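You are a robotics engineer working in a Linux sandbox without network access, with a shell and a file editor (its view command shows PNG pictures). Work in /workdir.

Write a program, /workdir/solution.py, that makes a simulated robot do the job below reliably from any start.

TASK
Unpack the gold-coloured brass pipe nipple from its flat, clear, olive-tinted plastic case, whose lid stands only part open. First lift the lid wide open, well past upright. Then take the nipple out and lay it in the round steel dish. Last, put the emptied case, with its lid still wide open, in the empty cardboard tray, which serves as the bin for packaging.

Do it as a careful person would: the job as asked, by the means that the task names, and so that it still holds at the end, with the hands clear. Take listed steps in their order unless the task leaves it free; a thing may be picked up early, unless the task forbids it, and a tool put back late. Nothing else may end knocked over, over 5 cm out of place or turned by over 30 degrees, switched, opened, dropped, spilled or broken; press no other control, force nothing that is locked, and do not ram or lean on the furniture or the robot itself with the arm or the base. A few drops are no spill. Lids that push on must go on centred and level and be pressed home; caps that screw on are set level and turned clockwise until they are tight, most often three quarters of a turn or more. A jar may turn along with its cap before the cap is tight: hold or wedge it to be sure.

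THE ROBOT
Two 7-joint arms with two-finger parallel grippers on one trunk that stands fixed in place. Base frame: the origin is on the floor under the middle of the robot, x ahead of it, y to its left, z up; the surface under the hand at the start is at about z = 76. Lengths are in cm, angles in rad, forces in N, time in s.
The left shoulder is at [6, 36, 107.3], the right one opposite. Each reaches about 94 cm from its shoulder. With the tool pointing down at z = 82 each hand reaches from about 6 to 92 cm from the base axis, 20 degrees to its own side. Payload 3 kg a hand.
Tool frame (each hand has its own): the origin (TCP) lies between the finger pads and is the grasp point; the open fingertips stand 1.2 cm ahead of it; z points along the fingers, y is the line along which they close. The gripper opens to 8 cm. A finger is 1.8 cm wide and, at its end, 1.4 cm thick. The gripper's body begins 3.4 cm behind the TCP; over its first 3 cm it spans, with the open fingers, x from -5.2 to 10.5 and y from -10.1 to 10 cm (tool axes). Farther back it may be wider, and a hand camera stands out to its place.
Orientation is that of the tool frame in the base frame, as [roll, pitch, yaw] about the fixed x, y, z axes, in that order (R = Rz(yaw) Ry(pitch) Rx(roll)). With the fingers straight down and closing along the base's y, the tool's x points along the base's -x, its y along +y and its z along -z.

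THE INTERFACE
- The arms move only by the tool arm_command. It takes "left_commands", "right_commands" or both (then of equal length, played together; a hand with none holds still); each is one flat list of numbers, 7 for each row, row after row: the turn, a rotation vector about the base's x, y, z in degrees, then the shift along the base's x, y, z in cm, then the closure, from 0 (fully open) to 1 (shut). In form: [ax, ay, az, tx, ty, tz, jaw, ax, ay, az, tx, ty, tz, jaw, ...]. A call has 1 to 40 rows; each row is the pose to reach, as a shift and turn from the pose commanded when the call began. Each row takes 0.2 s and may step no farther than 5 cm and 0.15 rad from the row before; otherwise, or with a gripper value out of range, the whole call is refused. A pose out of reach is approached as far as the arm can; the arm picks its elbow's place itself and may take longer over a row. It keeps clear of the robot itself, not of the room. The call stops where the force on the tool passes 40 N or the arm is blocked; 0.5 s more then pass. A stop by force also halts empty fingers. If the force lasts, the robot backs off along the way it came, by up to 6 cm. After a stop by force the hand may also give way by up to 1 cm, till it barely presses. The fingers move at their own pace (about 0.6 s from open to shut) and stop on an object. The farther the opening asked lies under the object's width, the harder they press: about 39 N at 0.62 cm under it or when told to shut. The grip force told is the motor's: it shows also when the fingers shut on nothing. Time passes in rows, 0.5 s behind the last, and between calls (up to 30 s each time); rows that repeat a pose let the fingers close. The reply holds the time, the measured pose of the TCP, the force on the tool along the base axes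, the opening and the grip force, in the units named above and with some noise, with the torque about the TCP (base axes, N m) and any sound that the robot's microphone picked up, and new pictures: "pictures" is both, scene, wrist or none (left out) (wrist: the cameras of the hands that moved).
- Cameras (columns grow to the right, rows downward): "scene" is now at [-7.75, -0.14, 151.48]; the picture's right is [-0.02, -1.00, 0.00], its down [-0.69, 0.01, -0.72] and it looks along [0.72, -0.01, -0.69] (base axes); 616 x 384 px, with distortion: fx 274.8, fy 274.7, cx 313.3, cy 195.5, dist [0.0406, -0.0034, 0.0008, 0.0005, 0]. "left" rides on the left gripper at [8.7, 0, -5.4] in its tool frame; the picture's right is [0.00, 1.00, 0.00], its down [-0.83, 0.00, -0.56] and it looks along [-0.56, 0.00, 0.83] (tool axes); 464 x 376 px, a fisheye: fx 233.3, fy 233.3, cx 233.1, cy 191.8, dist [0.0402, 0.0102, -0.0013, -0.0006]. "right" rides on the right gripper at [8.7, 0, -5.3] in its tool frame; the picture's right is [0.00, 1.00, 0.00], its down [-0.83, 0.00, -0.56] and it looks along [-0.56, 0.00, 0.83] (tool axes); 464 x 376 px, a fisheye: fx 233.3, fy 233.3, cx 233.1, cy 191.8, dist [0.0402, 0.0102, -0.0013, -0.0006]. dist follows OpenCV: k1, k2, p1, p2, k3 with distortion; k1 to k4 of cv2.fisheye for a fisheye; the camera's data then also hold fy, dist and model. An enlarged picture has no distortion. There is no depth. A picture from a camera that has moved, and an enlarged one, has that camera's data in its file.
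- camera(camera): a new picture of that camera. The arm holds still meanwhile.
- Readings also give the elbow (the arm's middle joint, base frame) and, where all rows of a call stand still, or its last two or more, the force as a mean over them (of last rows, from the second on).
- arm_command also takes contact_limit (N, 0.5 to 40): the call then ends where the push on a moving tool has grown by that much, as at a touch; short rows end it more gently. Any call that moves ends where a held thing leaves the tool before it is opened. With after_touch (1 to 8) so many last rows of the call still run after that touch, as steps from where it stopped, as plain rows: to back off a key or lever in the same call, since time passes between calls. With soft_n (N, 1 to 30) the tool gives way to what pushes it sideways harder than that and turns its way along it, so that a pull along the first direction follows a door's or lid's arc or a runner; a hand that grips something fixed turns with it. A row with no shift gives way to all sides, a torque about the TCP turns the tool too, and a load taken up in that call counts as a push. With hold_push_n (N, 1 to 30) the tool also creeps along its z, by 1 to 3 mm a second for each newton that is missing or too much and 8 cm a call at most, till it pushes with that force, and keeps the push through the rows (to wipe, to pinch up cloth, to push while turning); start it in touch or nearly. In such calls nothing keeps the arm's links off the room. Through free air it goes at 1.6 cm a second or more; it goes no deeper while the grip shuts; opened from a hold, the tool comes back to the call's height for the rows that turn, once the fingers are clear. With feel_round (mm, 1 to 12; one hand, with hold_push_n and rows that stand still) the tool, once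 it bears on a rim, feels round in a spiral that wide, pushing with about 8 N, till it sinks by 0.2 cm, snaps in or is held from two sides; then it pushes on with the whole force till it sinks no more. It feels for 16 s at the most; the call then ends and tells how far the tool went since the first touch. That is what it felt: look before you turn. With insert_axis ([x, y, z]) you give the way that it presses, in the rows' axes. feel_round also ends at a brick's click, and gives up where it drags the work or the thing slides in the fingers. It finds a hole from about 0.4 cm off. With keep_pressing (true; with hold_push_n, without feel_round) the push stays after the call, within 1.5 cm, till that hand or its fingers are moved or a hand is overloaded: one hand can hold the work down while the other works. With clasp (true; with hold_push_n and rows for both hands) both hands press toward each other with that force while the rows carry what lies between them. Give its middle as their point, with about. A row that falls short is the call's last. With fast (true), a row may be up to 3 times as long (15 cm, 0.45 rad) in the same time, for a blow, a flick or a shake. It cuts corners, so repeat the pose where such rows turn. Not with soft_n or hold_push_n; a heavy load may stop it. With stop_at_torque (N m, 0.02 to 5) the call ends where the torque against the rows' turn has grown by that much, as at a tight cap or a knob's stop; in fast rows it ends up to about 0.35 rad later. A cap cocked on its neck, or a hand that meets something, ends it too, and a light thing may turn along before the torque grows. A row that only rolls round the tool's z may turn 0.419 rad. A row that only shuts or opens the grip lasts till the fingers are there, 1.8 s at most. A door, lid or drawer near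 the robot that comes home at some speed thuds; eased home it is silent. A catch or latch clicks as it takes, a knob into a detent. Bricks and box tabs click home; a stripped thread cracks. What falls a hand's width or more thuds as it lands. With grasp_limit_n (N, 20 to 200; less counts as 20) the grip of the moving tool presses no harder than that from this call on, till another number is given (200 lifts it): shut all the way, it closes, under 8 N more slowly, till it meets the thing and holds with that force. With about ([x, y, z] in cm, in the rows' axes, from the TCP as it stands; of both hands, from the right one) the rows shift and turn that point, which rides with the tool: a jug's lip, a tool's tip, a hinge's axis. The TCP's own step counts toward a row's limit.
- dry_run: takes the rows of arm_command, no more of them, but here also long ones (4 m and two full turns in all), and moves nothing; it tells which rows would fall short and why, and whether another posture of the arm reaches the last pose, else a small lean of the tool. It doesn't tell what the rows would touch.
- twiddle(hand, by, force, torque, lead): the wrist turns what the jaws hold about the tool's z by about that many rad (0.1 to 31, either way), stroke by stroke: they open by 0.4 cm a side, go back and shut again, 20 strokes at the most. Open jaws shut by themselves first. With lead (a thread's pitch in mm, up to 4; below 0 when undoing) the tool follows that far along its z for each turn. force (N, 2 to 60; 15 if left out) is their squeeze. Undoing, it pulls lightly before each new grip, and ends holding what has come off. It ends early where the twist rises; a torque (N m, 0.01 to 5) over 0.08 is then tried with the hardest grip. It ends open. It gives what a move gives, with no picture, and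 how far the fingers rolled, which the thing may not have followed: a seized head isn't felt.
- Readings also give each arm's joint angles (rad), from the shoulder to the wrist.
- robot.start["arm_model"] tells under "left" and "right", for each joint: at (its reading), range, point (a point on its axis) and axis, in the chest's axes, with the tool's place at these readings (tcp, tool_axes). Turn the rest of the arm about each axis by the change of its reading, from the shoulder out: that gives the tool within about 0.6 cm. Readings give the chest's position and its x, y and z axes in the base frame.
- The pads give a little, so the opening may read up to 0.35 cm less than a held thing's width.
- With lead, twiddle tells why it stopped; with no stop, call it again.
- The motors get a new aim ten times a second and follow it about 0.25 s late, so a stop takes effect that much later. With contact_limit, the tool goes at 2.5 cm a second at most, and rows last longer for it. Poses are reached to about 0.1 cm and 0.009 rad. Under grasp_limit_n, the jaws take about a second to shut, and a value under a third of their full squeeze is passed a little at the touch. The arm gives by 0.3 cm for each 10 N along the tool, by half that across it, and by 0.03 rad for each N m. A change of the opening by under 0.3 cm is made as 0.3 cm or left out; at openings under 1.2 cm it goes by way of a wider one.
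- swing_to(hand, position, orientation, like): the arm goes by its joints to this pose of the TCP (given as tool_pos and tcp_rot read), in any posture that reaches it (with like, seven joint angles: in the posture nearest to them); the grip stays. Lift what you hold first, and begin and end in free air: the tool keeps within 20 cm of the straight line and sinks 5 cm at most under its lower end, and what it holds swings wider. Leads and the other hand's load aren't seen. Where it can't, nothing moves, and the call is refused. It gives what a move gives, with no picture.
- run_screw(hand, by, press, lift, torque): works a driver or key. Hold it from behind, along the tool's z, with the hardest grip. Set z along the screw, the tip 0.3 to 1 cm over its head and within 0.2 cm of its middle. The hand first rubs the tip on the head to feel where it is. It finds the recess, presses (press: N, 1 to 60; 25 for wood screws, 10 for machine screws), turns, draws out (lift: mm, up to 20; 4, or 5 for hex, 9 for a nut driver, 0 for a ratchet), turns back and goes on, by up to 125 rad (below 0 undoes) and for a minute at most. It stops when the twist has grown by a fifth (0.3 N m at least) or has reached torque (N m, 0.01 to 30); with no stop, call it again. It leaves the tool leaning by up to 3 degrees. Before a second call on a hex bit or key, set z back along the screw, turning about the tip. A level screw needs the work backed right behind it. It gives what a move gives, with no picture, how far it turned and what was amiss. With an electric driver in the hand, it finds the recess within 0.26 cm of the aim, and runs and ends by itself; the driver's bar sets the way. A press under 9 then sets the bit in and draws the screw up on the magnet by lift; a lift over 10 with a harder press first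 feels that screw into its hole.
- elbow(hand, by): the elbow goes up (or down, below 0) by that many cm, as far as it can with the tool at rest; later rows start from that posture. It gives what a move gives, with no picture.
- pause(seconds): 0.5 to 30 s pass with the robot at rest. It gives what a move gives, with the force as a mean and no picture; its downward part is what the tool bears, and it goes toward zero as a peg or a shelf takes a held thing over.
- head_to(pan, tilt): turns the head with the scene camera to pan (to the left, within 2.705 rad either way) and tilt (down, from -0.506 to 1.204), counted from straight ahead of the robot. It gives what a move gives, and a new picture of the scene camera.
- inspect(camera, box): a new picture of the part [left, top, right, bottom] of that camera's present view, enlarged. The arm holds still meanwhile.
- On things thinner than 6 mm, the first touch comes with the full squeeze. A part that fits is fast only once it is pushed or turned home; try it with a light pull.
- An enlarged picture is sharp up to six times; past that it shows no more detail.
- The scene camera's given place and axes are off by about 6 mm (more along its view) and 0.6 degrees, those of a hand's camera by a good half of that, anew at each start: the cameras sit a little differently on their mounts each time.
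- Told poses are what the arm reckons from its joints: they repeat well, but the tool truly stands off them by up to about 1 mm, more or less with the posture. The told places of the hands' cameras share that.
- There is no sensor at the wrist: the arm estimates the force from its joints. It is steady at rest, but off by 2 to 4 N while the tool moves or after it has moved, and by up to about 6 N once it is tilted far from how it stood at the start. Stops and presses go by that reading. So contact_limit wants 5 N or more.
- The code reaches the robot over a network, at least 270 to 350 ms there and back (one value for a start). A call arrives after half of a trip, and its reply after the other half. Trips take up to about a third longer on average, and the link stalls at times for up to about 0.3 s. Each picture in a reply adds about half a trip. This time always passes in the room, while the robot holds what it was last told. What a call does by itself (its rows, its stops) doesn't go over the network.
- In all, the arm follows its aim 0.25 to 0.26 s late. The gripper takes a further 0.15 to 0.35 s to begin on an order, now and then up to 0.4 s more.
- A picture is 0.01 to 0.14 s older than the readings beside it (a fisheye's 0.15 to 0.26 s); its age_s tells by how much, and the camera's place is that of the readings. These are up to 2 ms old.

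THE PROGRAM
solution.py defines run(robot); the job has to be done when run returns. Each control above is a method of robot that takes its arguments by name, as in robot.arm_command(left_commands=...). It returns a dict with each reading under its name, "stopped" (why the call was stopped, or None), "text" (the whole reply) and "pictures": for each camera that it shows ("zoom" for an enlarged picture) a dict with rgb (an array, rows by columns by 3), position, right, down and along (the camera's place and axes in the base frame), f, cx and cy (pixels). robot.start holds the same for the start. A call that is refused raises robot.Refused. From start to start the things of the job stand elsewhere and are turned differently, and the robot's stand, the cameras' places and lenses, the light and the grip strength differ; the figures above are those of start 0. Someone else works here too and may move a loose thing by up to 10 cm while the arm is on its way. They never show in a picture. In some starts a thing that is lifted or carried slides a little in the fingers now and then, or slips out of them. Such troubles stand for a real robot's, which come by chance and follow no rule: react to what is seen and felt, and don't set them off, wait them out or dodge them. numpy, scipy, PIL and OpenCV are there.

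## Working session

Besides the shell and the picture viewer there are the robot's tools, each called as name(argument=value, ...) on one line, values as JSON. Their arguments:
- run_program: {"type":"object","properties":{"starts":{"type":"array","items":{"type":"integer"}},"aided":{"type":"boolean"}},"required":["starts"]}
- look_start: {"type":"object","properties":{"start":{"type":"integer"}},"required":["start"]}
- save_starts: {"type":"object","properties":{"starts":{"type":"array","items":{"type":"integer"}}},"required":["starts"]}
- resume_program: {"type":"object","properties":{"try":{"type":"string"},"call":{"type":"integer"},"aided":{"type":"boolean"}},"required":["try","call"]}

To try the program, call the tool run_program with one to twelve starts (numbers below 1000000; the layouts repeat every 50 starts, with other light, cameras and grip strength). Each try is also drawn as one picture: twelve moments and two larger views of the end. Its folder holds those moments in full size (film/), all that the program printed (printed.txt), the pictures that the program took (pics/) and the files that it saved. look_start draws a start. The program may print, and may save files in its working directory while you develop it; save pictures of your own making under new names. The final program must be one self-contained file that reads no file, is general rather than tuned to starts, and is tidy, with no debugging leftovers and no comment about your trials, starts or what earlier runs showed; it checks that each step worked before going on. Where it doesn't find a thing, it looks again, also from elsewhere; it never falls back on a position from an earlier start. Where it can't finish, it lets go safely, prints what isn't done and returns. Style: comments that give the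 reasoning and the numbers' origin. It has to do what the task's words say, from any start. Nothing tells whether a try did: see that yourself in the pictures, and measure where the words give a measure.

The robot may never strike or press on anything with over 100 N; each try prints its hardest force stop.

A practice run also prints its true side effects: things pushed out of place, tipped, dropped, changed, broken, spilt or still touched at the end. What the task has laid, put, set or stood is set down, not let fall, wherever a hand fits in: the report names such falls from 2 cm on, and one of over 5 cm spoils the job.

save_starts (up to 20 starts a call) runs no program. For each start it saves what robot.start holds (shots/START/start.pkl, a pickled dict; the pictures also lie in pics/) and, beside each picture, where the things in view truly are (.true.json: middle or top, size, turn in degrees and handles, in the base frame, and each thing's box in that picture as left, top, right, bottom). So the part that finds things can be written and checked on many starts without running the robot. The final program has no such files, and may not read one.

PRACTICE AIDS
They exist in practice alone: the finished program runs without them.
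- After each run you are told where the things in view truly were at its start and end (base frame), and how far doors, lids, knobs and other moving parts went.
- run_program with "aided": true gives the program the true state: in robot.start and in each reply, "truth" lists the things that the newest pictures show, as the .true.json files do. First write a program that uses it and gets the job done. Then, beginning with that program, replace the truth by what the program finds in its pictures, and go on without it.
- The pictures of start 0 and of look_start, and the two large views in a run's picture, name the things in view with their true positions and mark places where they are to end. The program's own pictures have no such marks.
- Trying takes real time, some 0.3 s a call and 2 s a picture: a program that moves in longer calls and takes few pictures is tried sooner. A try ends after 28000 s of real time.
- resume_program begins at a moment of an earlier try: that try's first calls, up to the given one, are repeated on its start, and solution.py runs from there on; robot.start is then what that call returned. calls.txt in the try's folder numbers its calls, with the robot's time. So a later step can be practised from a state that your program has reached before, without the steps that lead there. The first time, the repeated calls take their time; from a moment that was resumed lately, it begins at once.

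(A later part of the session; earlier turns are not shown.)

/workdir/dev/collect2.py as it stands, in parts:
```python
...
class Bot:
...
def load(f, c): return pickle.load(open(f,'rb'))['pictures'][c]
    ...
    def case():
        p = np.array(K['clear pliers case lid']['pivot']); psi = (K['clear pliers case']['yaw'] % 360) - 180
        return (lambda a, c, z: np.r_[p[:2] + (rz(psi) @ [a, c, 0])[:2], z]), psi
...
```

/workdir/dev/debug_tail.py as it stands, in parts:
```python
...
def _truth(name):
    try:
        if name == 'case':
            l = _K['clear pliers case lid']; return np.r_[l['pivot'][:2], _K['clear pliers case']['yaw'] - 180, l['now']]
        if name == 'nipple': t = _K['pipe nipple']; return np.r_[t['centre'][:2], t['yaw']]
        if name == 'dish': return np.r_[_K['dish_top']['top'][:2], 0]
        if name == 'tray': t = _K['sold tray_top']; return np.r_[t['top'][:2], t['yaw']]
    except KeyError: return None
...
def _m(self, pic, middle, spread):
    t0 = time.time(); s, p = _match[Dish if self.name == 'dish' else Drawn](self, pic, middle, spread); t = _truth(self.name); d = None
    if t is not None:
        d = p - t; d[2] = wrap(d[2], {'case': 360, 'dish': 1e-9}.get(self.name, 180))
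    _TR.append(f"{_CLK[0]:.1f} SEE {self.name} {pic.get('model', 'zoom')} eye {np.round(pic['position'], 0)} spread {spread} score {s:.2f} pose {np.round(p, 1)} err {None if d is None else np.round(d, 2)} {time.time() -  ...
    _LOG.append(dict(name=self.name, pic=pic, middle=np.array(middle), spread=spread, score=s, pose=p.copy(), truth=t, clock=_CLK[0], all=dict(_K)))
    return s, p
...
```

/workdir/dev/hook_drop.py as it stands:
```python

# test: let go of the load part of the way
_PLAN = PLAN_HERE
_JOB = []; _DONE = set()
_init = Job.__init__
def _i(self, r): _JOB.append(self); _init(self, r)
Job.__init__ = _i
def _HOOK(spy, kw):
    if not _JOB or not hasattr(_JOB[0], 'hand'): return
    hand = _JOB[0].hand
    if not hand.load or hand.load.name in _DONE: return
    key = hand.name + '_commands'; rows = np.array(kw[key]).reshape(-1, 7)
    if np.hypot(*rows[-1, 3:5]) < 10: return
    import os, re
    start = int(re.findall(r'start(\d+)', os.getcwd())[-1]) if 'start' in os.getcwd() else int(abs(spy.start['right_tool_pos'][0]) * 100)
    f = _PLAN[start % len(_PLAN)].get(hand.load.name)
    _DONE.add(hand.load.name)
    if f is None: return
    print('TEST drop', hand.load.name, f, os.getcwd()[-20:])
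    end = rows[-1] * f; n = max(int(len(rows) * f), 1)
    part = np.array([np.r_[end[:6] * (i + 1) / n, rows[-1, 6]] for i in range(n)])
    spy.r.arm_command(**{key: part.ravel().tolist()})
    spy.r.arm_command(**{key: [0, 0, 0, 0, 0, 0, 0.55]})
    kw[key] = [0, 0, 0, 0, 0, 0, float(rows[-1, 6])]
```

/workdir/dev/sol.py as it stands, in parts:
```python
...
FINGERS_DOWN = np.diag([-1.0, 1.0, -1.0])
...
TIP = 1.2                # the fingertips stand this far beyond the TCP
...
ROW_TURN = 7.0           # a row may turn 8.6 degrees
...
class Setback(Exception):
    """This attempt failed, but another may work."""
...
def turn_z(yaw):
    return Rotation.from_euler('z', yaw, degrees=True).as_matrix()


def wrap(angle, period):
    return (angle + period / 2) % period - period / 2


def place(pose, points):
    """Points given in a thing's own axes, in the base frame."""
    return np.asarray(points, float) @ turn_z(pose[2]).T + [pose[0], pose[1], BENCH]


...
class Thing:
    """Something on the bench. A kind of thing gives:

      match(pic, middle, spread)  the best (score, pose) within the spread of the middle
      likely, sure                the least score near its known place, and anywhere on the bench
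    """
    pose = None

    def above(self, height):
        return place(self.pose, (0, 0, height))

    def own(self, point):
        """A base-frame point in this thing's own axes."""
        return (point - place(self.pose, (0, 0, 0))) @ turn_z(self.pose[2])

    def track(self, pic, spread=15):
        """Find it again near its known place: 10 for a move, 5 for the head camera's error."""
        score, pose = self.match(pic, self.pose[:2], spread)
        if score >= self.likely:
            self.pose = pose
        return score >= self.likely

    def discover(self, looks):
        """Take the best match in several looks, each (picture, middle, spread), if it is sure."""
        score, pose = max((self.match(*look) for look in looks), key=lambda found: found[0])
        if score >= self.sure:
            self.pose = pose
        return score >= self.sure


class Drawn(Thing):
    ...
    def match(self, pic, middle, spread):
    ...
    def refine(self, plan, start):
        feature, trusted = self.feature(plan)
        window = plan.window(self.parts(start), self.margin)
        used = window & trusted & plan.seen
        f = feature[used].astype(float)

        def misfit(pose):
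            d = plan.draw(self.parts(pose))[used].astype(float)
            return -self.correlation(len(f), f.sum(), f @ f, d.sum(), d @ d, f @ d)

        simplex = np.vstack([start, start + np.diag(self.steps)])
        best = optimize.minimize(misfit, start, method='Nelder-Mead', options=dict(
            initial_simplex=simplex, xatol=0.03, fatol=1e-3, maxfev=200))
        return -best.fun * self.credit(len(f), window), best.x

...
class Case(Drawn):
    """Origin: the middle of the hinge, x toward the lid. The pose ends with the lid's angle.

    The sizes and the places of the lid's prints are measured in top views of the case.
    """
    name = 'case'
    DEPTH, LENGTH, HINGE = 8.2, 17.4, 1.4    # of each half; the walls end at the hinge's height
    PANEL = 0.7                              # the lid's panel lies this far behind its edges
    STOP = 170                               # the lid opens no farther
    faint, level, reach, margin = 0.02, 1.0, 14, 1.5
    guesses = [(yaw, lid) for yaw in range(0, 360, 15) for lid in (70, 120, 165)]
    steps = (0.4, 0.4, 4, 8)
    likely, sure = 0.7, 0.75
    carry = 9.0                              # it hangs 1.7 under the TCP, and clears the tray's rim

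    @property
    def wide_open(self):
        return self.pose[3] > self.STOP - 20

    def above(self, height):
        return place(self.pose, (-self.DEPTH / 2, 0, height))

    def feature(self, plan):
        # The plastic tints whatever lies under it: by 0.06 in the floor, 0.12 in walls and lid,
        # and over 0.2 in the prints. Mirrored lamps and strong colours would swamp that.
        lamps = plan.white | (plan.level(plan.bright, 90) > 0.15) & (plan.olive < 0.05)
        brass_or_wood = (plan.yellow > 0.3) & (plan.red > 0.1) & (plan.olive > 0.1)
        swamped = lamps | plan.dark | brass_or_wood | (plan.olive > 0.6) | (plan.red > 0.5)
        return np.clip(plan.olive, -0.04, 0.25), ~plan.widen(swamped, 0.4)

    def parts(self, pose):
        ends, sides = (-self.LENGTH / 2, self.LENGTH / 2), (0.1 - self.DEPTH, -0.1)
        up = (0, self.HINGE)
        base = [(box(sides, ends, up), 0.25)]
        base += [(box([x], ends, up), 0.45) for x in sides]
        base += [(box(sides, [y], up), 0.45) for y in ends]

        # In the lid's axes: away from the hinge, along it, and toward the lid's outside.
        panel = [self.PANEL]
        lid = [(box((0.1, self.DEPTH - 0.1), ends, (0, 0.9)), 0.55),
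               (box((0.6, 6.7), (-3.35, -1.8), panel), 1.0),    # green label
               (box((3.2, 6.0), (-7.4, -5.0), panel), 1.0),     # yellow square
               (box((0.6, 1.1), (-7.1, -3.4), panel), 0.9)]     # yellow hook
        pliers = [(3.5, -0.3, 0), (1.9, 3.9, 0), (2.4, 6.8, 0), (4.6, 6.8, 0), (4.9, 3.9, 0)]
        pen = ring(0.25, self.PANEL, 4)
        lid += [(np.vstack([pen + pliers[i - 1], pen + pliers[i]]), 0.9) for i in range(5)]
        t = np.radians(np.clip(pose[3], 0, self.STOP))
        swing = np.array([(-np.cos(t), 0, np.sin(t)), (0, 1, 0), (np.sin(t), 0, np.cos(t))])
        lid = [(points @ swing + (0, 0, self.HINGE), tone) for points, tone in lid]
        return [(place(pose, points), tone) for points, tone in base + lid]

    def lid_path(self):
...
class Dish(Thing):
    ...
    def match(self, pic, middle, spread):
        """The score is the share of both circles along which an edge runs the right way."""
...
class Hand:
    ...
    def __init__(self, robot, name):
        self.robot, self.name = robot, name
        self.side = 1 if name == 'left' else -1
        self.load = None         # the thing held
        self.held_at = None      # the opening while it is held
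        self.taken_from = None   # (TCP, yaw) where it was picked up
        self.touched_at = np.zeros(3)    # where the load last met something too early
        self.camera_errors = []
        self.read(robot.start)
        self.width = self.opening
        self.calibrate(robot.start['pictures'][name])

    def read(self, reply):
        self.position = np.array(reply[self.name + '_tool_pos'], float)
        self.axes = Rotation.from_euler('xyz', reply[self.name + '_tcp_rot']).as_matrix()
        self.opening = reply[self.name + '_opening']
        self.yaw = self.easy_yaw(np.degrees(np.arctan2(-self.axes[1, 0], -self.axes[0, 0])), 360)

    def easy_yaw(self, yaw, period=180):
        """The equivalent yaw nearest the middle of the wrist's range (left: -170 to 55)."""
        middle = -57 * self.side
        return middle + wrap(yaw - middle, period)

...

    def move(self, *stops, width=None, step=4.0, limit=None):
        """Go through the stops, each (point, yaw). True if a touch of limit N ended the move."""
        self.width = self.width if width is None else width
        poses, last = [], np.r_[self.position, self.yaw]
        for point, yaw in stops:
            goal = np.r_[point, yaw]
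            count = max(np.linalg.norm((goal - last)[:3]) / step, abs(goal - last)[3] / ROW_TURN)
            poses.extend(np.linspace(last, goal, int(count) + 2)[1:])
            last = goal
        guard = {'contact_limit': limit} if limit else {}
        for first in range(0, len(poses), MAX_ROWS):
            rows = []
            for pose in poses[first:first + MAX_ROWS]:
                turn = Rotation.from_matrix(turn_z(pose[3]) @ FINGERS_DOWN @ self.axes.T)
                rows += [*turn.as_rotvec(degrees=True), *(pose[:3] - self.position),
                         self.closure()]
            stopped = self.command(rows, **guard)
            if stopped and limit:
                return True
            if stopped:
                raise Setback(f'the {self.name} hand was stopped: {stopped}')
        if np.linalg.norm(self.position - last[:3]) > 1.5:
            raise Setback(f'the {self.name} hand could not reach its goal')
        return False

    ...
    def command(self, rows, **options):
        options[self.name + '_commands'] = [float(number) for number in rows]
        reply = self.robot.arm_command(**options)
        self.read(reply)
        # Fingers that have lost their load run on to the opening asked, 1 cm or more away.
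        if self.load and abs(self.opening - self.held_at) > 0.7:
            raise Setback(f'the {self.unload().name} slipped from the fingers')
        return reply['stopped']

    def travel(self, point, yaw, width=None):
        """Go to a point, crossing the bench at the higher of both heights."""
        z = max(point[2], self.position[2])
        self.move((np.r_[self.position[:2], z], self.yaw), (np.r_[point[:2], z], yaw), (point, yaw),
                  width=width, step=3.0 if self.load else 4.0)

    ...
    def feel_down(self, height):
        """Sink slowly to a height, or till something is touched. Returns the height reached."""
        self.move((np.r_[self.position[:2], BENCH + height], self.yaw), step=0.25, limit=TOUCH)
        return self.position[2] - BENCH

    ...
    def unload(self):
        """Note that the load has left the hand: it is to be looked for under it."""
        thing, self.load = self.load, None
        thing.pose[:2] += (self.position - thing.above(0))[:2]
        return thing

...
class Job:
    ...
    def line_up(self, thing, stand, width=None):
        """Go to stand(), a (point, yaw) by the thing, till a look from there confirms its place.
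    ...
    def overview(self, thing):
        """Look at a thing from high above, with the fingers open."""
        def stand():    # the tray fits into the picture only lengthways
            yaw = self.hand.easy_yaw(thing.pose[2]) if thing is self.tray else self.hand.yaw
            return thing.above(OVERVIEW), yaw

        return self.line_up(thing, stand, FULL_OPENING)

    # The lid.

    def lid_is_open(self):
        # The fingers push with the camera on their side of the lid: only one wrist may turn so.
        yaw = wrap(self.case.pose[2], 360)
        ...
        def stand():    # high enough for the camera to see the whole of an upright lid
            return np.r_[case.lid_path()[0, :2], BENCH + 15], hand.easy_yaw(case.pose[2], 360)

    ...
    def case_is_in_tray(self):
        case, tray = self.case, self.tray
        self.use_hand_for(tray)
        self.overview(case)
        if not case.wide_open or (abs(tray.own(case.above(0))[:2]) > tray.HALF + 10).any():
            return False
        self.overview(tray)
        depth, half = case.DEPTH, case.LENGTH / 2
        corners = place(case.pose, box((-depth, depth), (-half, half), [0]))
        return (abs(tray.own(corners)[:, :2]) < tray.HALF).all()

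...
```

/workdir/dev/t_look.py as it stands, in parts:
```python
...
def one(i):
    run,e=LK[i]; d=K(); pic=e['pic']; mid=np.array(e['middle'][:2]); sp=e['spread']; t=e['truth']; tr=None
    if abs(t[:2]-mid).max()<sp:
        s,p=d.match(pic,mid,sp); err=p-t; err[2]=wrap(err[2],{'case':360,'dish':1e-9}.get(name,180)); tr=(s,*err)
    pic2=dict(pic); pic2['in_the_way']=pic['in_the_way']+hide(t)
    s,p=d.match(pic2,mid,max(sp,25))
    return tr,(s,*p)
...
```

View /workdir/runs/014_start61/film.png

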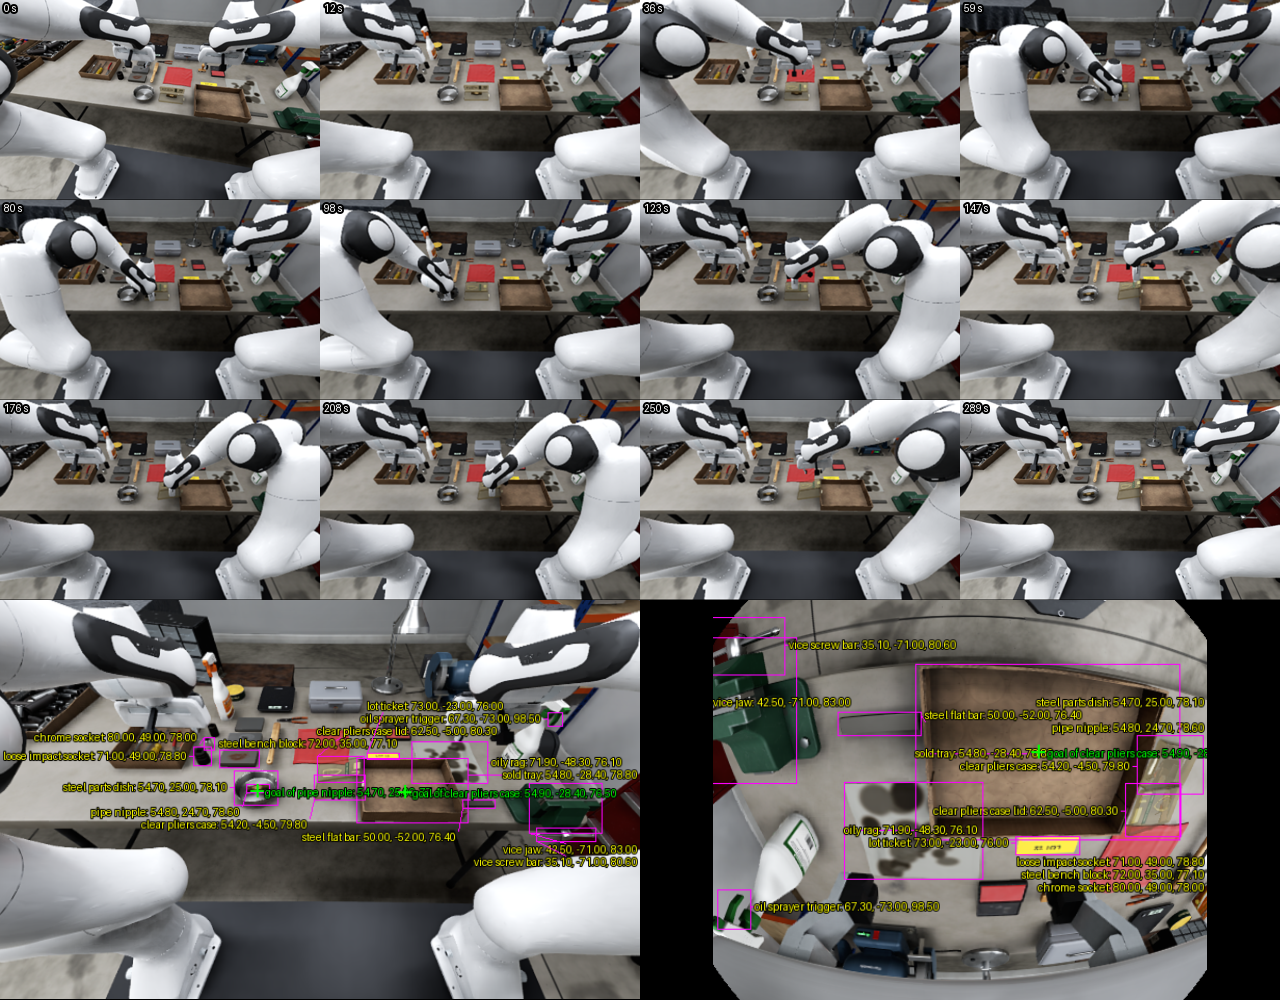

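```bash
cd /workdir && cp dev/sol.py dev/sol_v2.py && python - <<'E'
s=open('dev/sol.py').read()
def rep(a,b,n=1):
    global s
    assert s.count(a)==n,(a,s.count(a))
    s=s.replace(a,b)

rep('''    """Origin: the middle of the hinge, x toward the lid. The pose ends with the lid's angle.

    The sizes''','''    """Origin: the middle of the hinge, x toward the lid. A pose is [x, y, yaw, lid, lean].

    The sizes''')
rep('''    guesses = [(yaw, lid) for yaw in range(0, 360, 15) for lid in (70, 120, 165)]
    steps = (0.4, 0.4, 4, 8)
''','''    steps = (0.4, 0.4, 4, 8, 3)
''')
rep('''    carry = 9.0                              # it hangs 1.7 under the TCP, and clears the tray's rim

''','''    carry = 9.0                              # it hangs 1.7 under the TCP, and clears the tray's rim

    @property
    def guesses(self):
        # A case that slips on the way may land with one end on the tray's rim: asin(5.5 / 17.4).
        postures = [(70, 0), (120, 0), (165, 0)] + [(165, -20), (165, 20)] * self.slipped
        return [(yaw, *posture) for yaw in range(0, 360, 15) for posture in postures]

    def lean(self, pose):
        """Its turn about its own x, and how far that raises its middle. Under 10 is flat."""
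        angle = pose[4] if abs(pose[4]) > 10 else 0
        return angle, self.LENGTH / 2 * abs(np.sin(np.radians(angle)))

''')
rep('''        return [(place(pose, points), tone) for points, tone in base + lid]
''','''        lean, rise = self.lean(pose)
        tilt = Rotation.from_euler('x', lean, degrees=True).as_matrix()
        return [(place(pose, points @ tilt.T + (0, 0, rise)), tone) for points, tone in base + lid]
''')
rep('''    """
    pose = None

''','''    """
    pose = None
    slipped = False    # it has fallen from the fingers

''')
# hand
rep('''        self.width = self.opening
        self.calibrate''','''        self.width, self.pitch = self.opening, 0    # as asked for; pitch is about the closing line
        self.calibrate''')
rep('''    def move(self, *stops, width=None, step=4.0, limit=None):
        """Go through the stops, each (point, yaw). True if a touch of limit N ended the move."""
        self.width = self.width if width is None else width
        poses, last = [], np.r_[self.position, self.yaw]
        for point, yaw in stops:
            goal = np.r_[point, yaw]
            count = max(np.linalg.norm((goal - last)[:3]) / step, abs(goal - last)[3] / ROW_TURN)
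            poses.extend(np.linspace(last, goal, int(count) + 2)[1:])
''','''    def move(self, *stops, width=None, step=4.0, limit=None):
        """Go through the stops, each (point, yaw). True if a touch of limit N ended the move."""
        self.width = self.width if width is None else width
        poses, last = [], np.r_[self.position, self.yaw, np.degrees(np.arcsin(self.axes[2, 0]))]
        for point, yaw in stops:
            goal = np.r_[point, yaw, self.pitch]
            way = goal - last
            count = max(np.linalg.norm(way[:3]) / step, np.linalg.norm(way[3:]) / ROW_TURN)
            poses.extend(np.linspace(last, goal, int(count) + 2)[1:])
''')
rep('''                turn = Rotation.from_matrix(turn_z(pose[3]) @ FINGERS_DOWN @ self.axes.T)
''','''                axes = Rotation.from_euler('ZY', pose[3:], degrees=True).as_matrix() @ FINGERS_DOWN
                turn = Rotation.from_matrix(axes @ self.axes.T)
''')
rep('''            raise Setback(f'the {self.unload().name} slipped from the fingers')
''','''            self.load.slipped = True
            raise Setback(f'the {self.unload().name} slipped from the fingers')
''')
rep('''    def travel(self, point, yaw, width=None):
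        """Go to a point, crossing the bench at the higher of both heights."""
''','''    def travel(self, point, yaw, width=None, pitch=0):
        """Take up the pitch and go to a point, crossing the bench at the higher of both heights."""
        self.pitch = pitch
''')
rep('''        def stand():
            return case.above(14), hand.easy_yaw(case.pose[2] + 90)

        self.line_up(case, stand, width=1.5)
        hand.travel(case.above(6), stand()[1])
        floor = hand.feel_down(TIP - 0.3)
        if floor > case.HINGE + TIP - 0.3:
''','''        def stand():
            return case.above(14 + case.lean(case.pose)[1]), hand.easy_yaw(case.pose[2] + 90)

        self.line_up(case, stand, width=1.5)
        yaw, (lean, rise) = stand()[1], case.lean(case.pose)
        pitch = lean * np.sin(np.radians(case.pose[2] - yaw))    # square to the case's floor
        hand.travel(case.above(6 + 1.5 * rise), yaw, pitch=pitch)
        floor = hand.feel_down(TIP - 0.3)
        if floor > case.HINGE + TIP - 0.3 + 1.5 * rise:    # a lean is known to a half or better
''')
rep('''        if not case.wide_open or (abs(tray.own(case.above(0))[:2]) > tray.HALF + 10).any():
''','''        far = (abs(tray.own(case.above(0))[:2]) > tray.HALF + 10).any()
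        if far or not case.wide_open or case.lean(case.pose)[0]:
''')
open('dev/sol.py','w').write(s)
E
cat > dev/t_lean.py <<'E'
import sys, pickle, glob, numpy as np
sys.path.insert(0,'dev')
from sol import *
from multiprocessing import Pool
LK=[]
for f in sorted(glob.glob(f'runs/{sys.argv[1]}/see.pkl')):
    for i,e in enumerate(pickle.load(open(f,'rb'))):
        if e['name']=='case' and e['truth'] is not None and e['truth'][3]>150 and abs(e['truth'][:2]-e['middle'][:2]).max()<e['spread']:
            c=e['all']['clear pliers case']; ax=e['all']['clear pliers case lid']['axis']
            lean=-np.degrees(np.arcsin(ax[2]))*-1
            LK.append((f[5:-8],i,e,lean))
def one(k):
    run,i,e,lean=LK[k]; c=Case(); c.slipped=True
    return c.match(e['pic'],np.array(e['middle'][:2]),e['spread'])
if __name__=='__main__':
    with Pool(2) as P: R=P.map(one,range(len(LK)),1)
    np.set_printoptions(suppress=True,precision=1,linewidth=200)
    flat=0
    for (run,i,e,lean),(s,p) in zip(LK,R):
        err=p[:4]-e['truth'][:4]; err[2]=wrap(err[2],360)
        if abs(lean)>3 or abs(p[4])>10: print(run,i,e['pic'].get('model'),np.round(e['pic']['position']),f'{s:.2f} (was {e["score"]:.2f})',err,f'lean {p[4]:.1f} true {lean:.1f}')
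        else: flat+=1
    print('flat ok',flat)
E
time python dev/t_lean.py '014*'
```

```text
014_start61 27 fisheye [ 54. -16. 103.] 0.83 (was 0.69) [ 0.1 -0.5 -0.1 13.6] lean -21.3 true -21.1
014_start61 28 fisheye [ 45.  -7. 103.] 0.83 (was 0.74) [ 0.3 -0.6  1.1  5. ] lean -18.6 true -21.1
014_start61 29 fisheye [ 48.  -6. 103.] 0.81 (was 0.71) [ 0.3 -0.6  1.4 15.6] lean -17.7 true -21.1
014_start61 33 fisheye [ 57. -15.  95.] 0.79 (was 0.64) [ 0.3 -0.5 -0.8 18.2] lean -20.7 true -21.1
014_start61 34 fisheye [ 47.  -6. 103.] 0.81 (was 0.71) [ 0.3 -0.6  2.1  7.2] lean -17.1 true -21.1
014_start61 35 fisheye [ 56. -14. 103.] 0.80 (was 0.62) [ 0.1 -0.6  0.3  7.7] lean -21.2 true -21.1
014_start61 36 fisheye [ 47.  -6. 103.] 0.81 (was 0.72) [ 0.3 -0.7  2.   7.5] lean -17.0 true -21.1
014_start61 40 fisheye [ 56. -14.  95.] 0.80 (was 0.64) [ 0.3 -0.6 -1.1 11.4] lean -20.4 true -21.1
014_start61 41 fisheye [ 47.  -6. 103.] 0.81 (was 0.72) [ 0.3 -0.7  1.8  4.1] lean -17.2 true -21.1
014_start61 42 fisheye [ 56. -14. 103.] 0.80 (was 0.60) [ 0.1 -0.5 -0.4 16.5] lean -20.6 true -20.5
014_start61 43 fisheye [ 47.  -6. 103.] 0.81 (was 0.72) [ 0.3 -0.7  1.5  9.2] lean -17.0 true -20.5
014_start61 47 fisheye [ 56. -14.  95.] 0.79 (was 0.64) [ 0.3 -0.6 -1.2 10.5] lean -20.2 true -20.5
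014_start61 48 fisheye [ 47.  -6. 103.] 0.81 (was 0.71) [ 0.3 -0.7  1.4  2.2] lean -17.2 true -20.5
014_start61 49 fisheye [ 57. -15. 103.] 0.78 (was 0.60) [ 0.1 -0.6 -0.   6.1] lean -20.7 true -20.5
014_start61 50 fisheye [ 47.  -7. 103.] 0.81 (was 0.72) [ 0.2 -0.6  0.4  3.8] lean -17.8 true -20.5
014_start61 54 fisheye [ 56. -14.  95.] 0.80 (was 0.59) [ 0.3 -0.5 -1.6  8.9] lean -19.9 true -20.5
014_start61 55 fisheye [ 47.  -6. 103.] 0.81 (was 0.71) [ 0.3 -0.6  1.2  6.1] lean -16.7 true -20.5
014_start61 56 fisheye [ 56. -14. 103.] 0.80 (was 0.60) [ 0.1 -0.5  0.1 18. ] lean -19.8 true -20.5
014_start61 57 fisheye [ 47.  -6. 103.] 0.81 (was 0.72) [ 0.3 -0.7  2.   6.4] lean -16.4 true -20.5
014_start62 26 fisheye [ 48. -26. 103.] 0.74 (was 0.67) [ 0.5  0.7 -0.9  8.2] lean 18.7 true 19.3
014_start62 27 fisheye [ 39. -17. 103.] 0.80 (was 0.72) [0.2 0.3 0.5 3.8] lean 20.5 true 19.3
014_start62 28 fisheye [ 40. -24. 103.] 0.78 (was 0.65) [0.3 0.3 0.5 6.9] lean 20.2 true 19.3
014_start62 29 fisheye [ 49. -32. 103.] 0.71 (was 0.61) [ 0.5  0.7 -0.9  7.5] lean 19.2 true 19.3
014_start62 31 None [-10.  -0. 150.] 0.78 (was 0.64) [ 0.1 -0.4  1.5 -3.2] lean 21.8 true 19.3
014_start62 32 None [-10.  -0. 150.] 0.78 (was 0.63) [ 0.1 -0.4  1.9 -3.4] lean 22.0 true 19.3
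014_start62 36 fisheye [ 31. -45. 110.] 0.73 (was 0.65) [ 0.7  0.5 -3.1  5.9] lean 16.3 true 19.3
014_start62 37 fisheye [ 46. -35. 110.] 0.73 (was 0.69) [ 0.5  0.4 -1.5  7.7] lean 16.9 true 19.3
014_start62 38 fisheye [ 36.  -5. 110.] 0.67 (was 0.68) [ 0.9 -0.9 -3.2 10.7] lean -3.8 true 19.3
014_start63 30 fisheye [ 52. -31. 103.] 0.75 (was 0.65) [ 0.4  0.7 -0.9  8. ] lean 20.6 true 21.7
014_start63 31 fisheye [ 43. -22. 103.] 0.79 (was 0.68) [ 0.4  0.5 -0.3 11.6] lean 21.4 true 21.7
014_start63 33 None [ -9.   0. 150.] 0.80 (was 0.65) [ 0.5 -0.   2.2 -3.5] lean 23.6 true 21.7
014_start63 34 None [ -9.   0. 150.] 0.81 (was 0.65) [ 0.5 -0.   2.4 -4.3] lean 23.4 true 21.7
014_start63 38 fisheye [ 31. -45. 110.] 0.84 (was 0.73) [ 1.   0.8 -2.3 -3.7] lean 19.5 true 21.7
014_start63 39 fisheye [ 46. -35. 110.] 0.77 (was 0.70) [ 0.7  0.8 -1.7  7.4] lean 18.8 true 21.7
014_start63 40 fisheye [ 36.  -5. 110.] 0.79 (was 0.67) [-0.1  0.5 -0.1  8.7] lean 23.2 true 21.7
flat ok 23
real	0m46.771s
user	1m30.551s
sys	0m0.362s
```

```bash
cd /workdir && time python dev/t_lean.py '01[123]*' && time python dev/t_look.py case '01[123]*'
```

```text
flat ok 124
real	1m23.092s
user	2m43.101s
sys	0m0.708s
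multiprocessing.pool.RemoteTraceback: 
"""
Traceback (most recent call last):
  File "/workdir/dev/t_look.py", line 26, in one
    pic2=dict(pic); pic2['in_the_way']=pic['in_the_way']+hide(t)
                                                         ~~~~^^^
  File "/workdir/dev/t_look.py", line 18, in hide
    if name=='case': return [place(t,box((-9,9),(-10,10),(0,2)))]+[np.vstack([p for p,_ in Case().parts(t)])]
                                                                                           ~~~~~~~~~~~~^^^
  File "/workdir/dev/sol.py", line 302, in parts
    lean, rise = self.lean(pose)
                 ~~~~~~~~~^^^^^^
  File "/workdir/dev/sol.py", line 265, in lean
    angle = pose[4] if abs(pose[4]) > 10 else 0
                           ~~~~^^^
IndexError: index 4 is out of bounds for axis 0 with size 4
"""

The above exception was the direct cause of the following exception:

Traceback (most recent call last):
  File "/workdir/dev/t_look.py", line 33, in <module>
    with Pool(2) as P: R=P.map(one,range(len(LK)),1)
                         ~~~~~^^^^^^^^^^^^^^^^^^^^^^
IndexError: index 4 is out of bounds for axis 0 with size 4

real	1m54.583s
user	3m45.810s
sys	0m0.500s
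```

```bash
cd /workdir && sed -i "s/return np.r_\[l\['pivot'\]\[:2\], _K\['clear pliers case'\]\['yaw'\] - 180, l\['now'\]\]/return np.r_[l['pivot'][:2], _K['clear pliers case']['yaw'] - 180, l['now'], np.degrees(np.arcsin(l['axis'][2]))]/" dev/debug_tail.py && grep -n "pivot" dev/debug_tail.py && sed -i "s/t=e\['truth'\]; tr=None/t=e['truth']; tr=None\n    if name=='case' and len(t)==4: t=np.r_[t,0]/" dev/t_look.py && time python dev/t_look.py case '01[123]*'
```

```text
10:            l = _K['clear pliers case lid']; return np.r_[l['pivot'][:2], _K['clear pliers case']['yaw'] - 180, l['now'], np.degrees(np.arcsin(l['axis'][2]))]
head      true n26 min [0.87 0.88 0.88] (012_start2:case:1) med 0.89 err mean [ 0.25  0.27  0.86 -2.52  2.83] sd [0.82 0.73 0.42 0.72 4.32]
          false max [0.73 0.77 0.81] at [ 26.  50.  53. 204.  52.] (011_start18:case:0)
z12 shut  true n10 min [0.7  0.71 0.71] (011_start19:case:4) med 0.74 err mean [ 0.16 -0.18  0.97 67.68  3.23] sd [ 0.12  0.1   0.37 55.24  4.05]
          false max [0.37 0.52 0.68] at [ 44. -10. 270.  61.  10.] (011_start23:case:4)
z14       true n25 min [0.88 0.88 0.88] (011_start20:case:8) med 0.89 err mean [ 0.09 -0.22  0.74  9.32 -0.69] sd [0.13 0.12 0.33 4.08 3.67]
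          false max [0.4  0.43 0.45] at [ 30.  -1.  14. 204.   7.] (011_start16:case:8)
z14 shut  true n11 min [0.9  0.91 0.91] (012_start17:case:4) med 0.92 err mean [ 0.22 -0.19  0.87  1.09  4.84] sd [0.08 0.04 0.23 0.28 1.64]
          false max [0.31 0.43 0.62] at [ 52.  20.  78. 162.   9.] (013_start54:case:4)
z16 shut  true n5 min [0.88 0.9  0.91] (012_start2:case:4) med 0.91 err mean [ 0.15 -0.11  1.01  1.38  3.79] sd [0.06 0.05 0.29 0.51 2.9 ]
          false max [0.33 0.34 0.39] at [ 41. -12.  98. 117.   1.] (012_start2:case:4)
z22       true n73 min [0.82 0.84 0.85] (013_start59:case:9) med 0.91 err mean [ 0.01 -0.12  0.44  8.78 -0.29] sd [0.17 0.13 0.42 5.33 3.87]
          false max [0.62 0.63 0.66] at [ 63.  12. 181. 131.   7.] (012_start29:case:5)
z22 shut  true n26 min [0.82 0.83 0.83] (013_start57:case:3) med 0.86 err mean [ 0.29 -0.19  0.39 -2.54  3.06] sd [0.13 0.11 0.25 0.51 4.99]
          false max [0.57 0.62 0.65] at [ 70.  23. 268. 115.  -8.] (011_start17:case:3)
z8        true n26 min [0.83 0.86 0.86] (011_start24:case:6) med 0.88 err mean [ 0.24  0.02  1.01  9.17 -1.85] sd [0.07 0.11 0.23 4.69 4.38]
          false max [0.15 0.22 0.23] at [ 63.  -0. 280.  42.  -7.] (011_start17:case:6)
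real	4m56.052s
user	9m44.387s
sys	0m1.266s
```

```bash
cd /workdir && python - <<'E'
s=open('dev/sol.py').read()
def rep(a,b,n=1):
    global s
    assert s.count(a)==n,(a,s.count(a))
    s=s.replace(a,b)
rep('''x toward the lid. A pose is [x, y, yaw, lid, lean].

''','''x toward the lid.

    Its pose goes on with the lid's angle and, if it leans on something, with its turn about x.
''')
rep('''        postures = [(70, 0), (120, 0), (165, 0)] + [(165, -20), (165, 20)] * self.slipped
''','''        postures = [(70,), (120,), (165,)] + ([(165, -20), (165, 20)] if self.slipped else [])
''')
rep('''        """Its turn about its own x, and how far that raises its middle. Under 10 is flat."""
        angle = pose[4] if abs(pose[4]) > 10 else 0
''','''        """Its turn about x, within what the tray's rim allows, and how far its middle is raised."""
        angle = pose[4] if len(pose) > 4 and 10 < abs(pose[4]) < 40 else 0
''')
rep("np.diag(self.steps)]","np.diag(self.steps[:len(start)])]")
open('dev/sol.py','w').write(s)
s=open('dev/debug_tail.py').read()
rep("d = p - t;","d = np.r_[p, 0, 0][:len(t)] - t;")
open('dev/debug_tail.py','w').write(s)
s=open('dev/t_lean.py').read()
rep("        err=p[:4]","        p=np.r_[p,0]; err=p[:4]")
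open('dev/t_lean.py','w').write(s)
s=open('dev/t_look.py').read()
rep("if name=='case' and len(t)==4: t=np.r_[t,0]","if name=='case': t=t[:4]")
open('dev/t_look.py','w').write(s)
E
time python dev/t_lean.py '01[1234]*' | cut -c1-140
```

```text
014_start61 27 fisheye [ 54. -16. 103.] 0.83 (was 0.69) [ 0.1 -0.5 -0.1 13.6] lean -21.3 true -21.1
014_start61 28 fisheye [ 45.  -7. 103.] 0.83 (was 0.74) [ 0.3 -0.6  1.1  5. ] lean -18.6 true -21.1
014_start61 29 fisheye [ 48.  -6. 103.] 0.81 (was 0.71) [ 0.3 -0.6  1.4 15.6] lean -17.7 true -21.1
014_start61 33 fisheye [ 57. -15.  95.] 0.79 (was 0.64) [ 0.3 -0.5 -0.8 18.2] lean -20.7 true -21.1
014_start61 34 fisheye [ 47.  -6. 103.] 0.81 (was 0.71) [ 0.3 -0.6  2.1  7.2] lean -17.1 true -21.1
014_start61 35 fisheye [ 56. -14. 103.] 0.80 (was 0.62) [ 0.1 -0.6  0.3  7.7] lean -21.2 true -21.1
014_start61 36 fisheye [ 47.  -6. 103.] 0.81 (was 0.72) [ 0.3 -0.7  2.   7.5] lean -17.0 true -21.1
014_start61 40 fisheye [ 56. -14.  95.] 0.80 (was 0.64) [ 0.3 -0.6 -1.1 11.4] lean -20.4 true -21.1
014_start61 41 fisheye [ 47.  -6. 103.] 0.81 (was 0.72) [ 0.3 -0.7  1.8  4.1] lean -17.2 true -21.1
014_start61 42 fisheye [ 56. -14. 103.] 0.80 (was 0.60) [ 0.1 -0.5 -0.4 16.5] lean -20.6 true -20.5
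014_start61 43 fisheye [ 47.  -6. 103.] 0.81 (was 0.72) [ 0.3 -0.7  1.5  9.2] lean -17.0 true -20.5
014_start61 47 fisheye [ 56. -14.  95.] 0.79 (was 0.64) [ 0.3 -0.6 -1.2 10.5] lean -20.2 true -20.5
014_start61 48 fisheye [ 47.  -6. 103.] 0.81 (was 0.71) [ 0.3 -0.7  1.4  2.2] lean -17.2 true -20.5
014_start61 49 fisheye [ 57. -15. 103.] 0.78 (was 0.60) [ 0.1 -0.6 -0.   6.1] lean -20.7 true -20.5
014_start61 50 fisheye [ 47.  -7. 103.] 0.81 (was 0.72) [ 0.2 -0.6  0.4  3.8] lean -17.8 true -20.5
014_start61 54 fisheye [ 56. -14.  95.] 0.80 (was 0.59) [ 0.3 -0.5 -1.6  8.9] lean -19.9 true -20.5
014_start61 55 fisheye [ 47.  -6. 103.] 0.81 (was 0.71) [ 0.3 -0.6  1.2  6.1] lean -16.7 true -20.5
014_start61 56 fisheye [ 56. -14. 103.] 0.80 (was 0.60) [ 0.1 -0.5  0.1 18. ] lean -19.8 true -20.5
014_start61 57 fisheye [ 47.  -6. 103.] 0.81 (was 0.72) [ 0.3 -0.7  2.   6.4] lean -16.4 true -20.5
014_start62 26 fisheye [ 48. -26. 103.] 0.74 (was 0.67) [ 0.5  0.7 -0.9  8.2] lean 18.7 true 19.3
014_start62 27 fisheye [ 39. -17. 103.] 0.80 (was 0.72) [0.2 0.3 0.5 3.8] lean 20.5 true 19.3
014_start62 28 fisheye [ 40. -24. 103.] 0.78 (was 0.65) [0.3 0.3 0.5 6.9] lean 20.2 true 19.3
014_start62 29 fisheye [ 49. -32. 103.] 0.71 (was 0.61) [ 0.5  0.7 -0.9  7.5] lean 19.2 true 19.3
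014_start62 31 None [-10.  -0. 150.] 0.78 (was 0.64) [ 0.1 -0.4  1.5 -3.2] lean 21.8 true 19.3
014_start62 32 None [-10.  -0. 150.] 0.78 (was 0.63) [ 0.1 -0.4  1.9 -3.4] lean 22.0 true 19.3
014_start62 36 fisheye [ 31. -45. 110.] 0.73 (was 0.65) [ 0.7  0.5 -3.1  5.9] lean 16.3 true 19.3
014_start62 37 fisheye [ 46. -35. 110.] 0.73 (was 0.69) [ 0.5  0.4 -1.5  7.7] lean 16.9 true 19.3
014_start62 38 fisheye [ 36.  -5. 110.] 0.68 (was 0.68) [ 0.9 -0.9 -2.7 10. ] lean 0.0 true 19.3
014_start63 30 fisheye [ 52. -31. 103.] 0.75 (was 0.65) [ 0.4  0.7 -0.9  8. ] lean 20.6 true 21.7
014_start63 31 fisheye [ 43. -22. 103.] 0.79 (was 0.68) [ 0.4  0.5 -0.3 11.6] lean 21.4 true 21.7
014_start63 33 None [ -9.   0. 150.] 0.80 (was 0.65) [ 0.5 -0.   2.2 -3.5] lean 23.6 true 21.7
014_start63 34 None [ -9.   0. 150.] 0.81 (was 0.65) [ 0.5 -0.   2.4 -4.3] lean 23.4 true 21.7
014_start63 38 fisheye [ 31. -45. 110.] 0.84 (was 0.73) [ 1.   0.8 -2.3 -3.7] lean 19.5 true 21.7
014_start63 39 fisheye [ 46. -35. 110.] 0.77 (was 0.70) [ 0.7  0.8 -1.7  7.4] lean 18.8 true 21.7
014_start63 40 fisheye [ 36.  -5. 110.] 0.79 (was 0.67) [-0.1  0.5 -0.1  8.7] lean 23.2 true 21.7
flat ok 147
real	2m5.350s
user	4m5.795s
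sys	0m0.997s
```

```bash
cd /workdir && (cat dev/sol.py dev/debug_tail.py; sed "s/PLAN_HERE/[dict(case=f) for f in (0.2,0.3,0.4,0.46,0.5,0.54,0.6,0.7,0.8,0.95)]/" dev/hook_drop.py) > solution.py && python -c "import ast;ast.parse(open('solution.py').read())"
```

```text
(no output)
```

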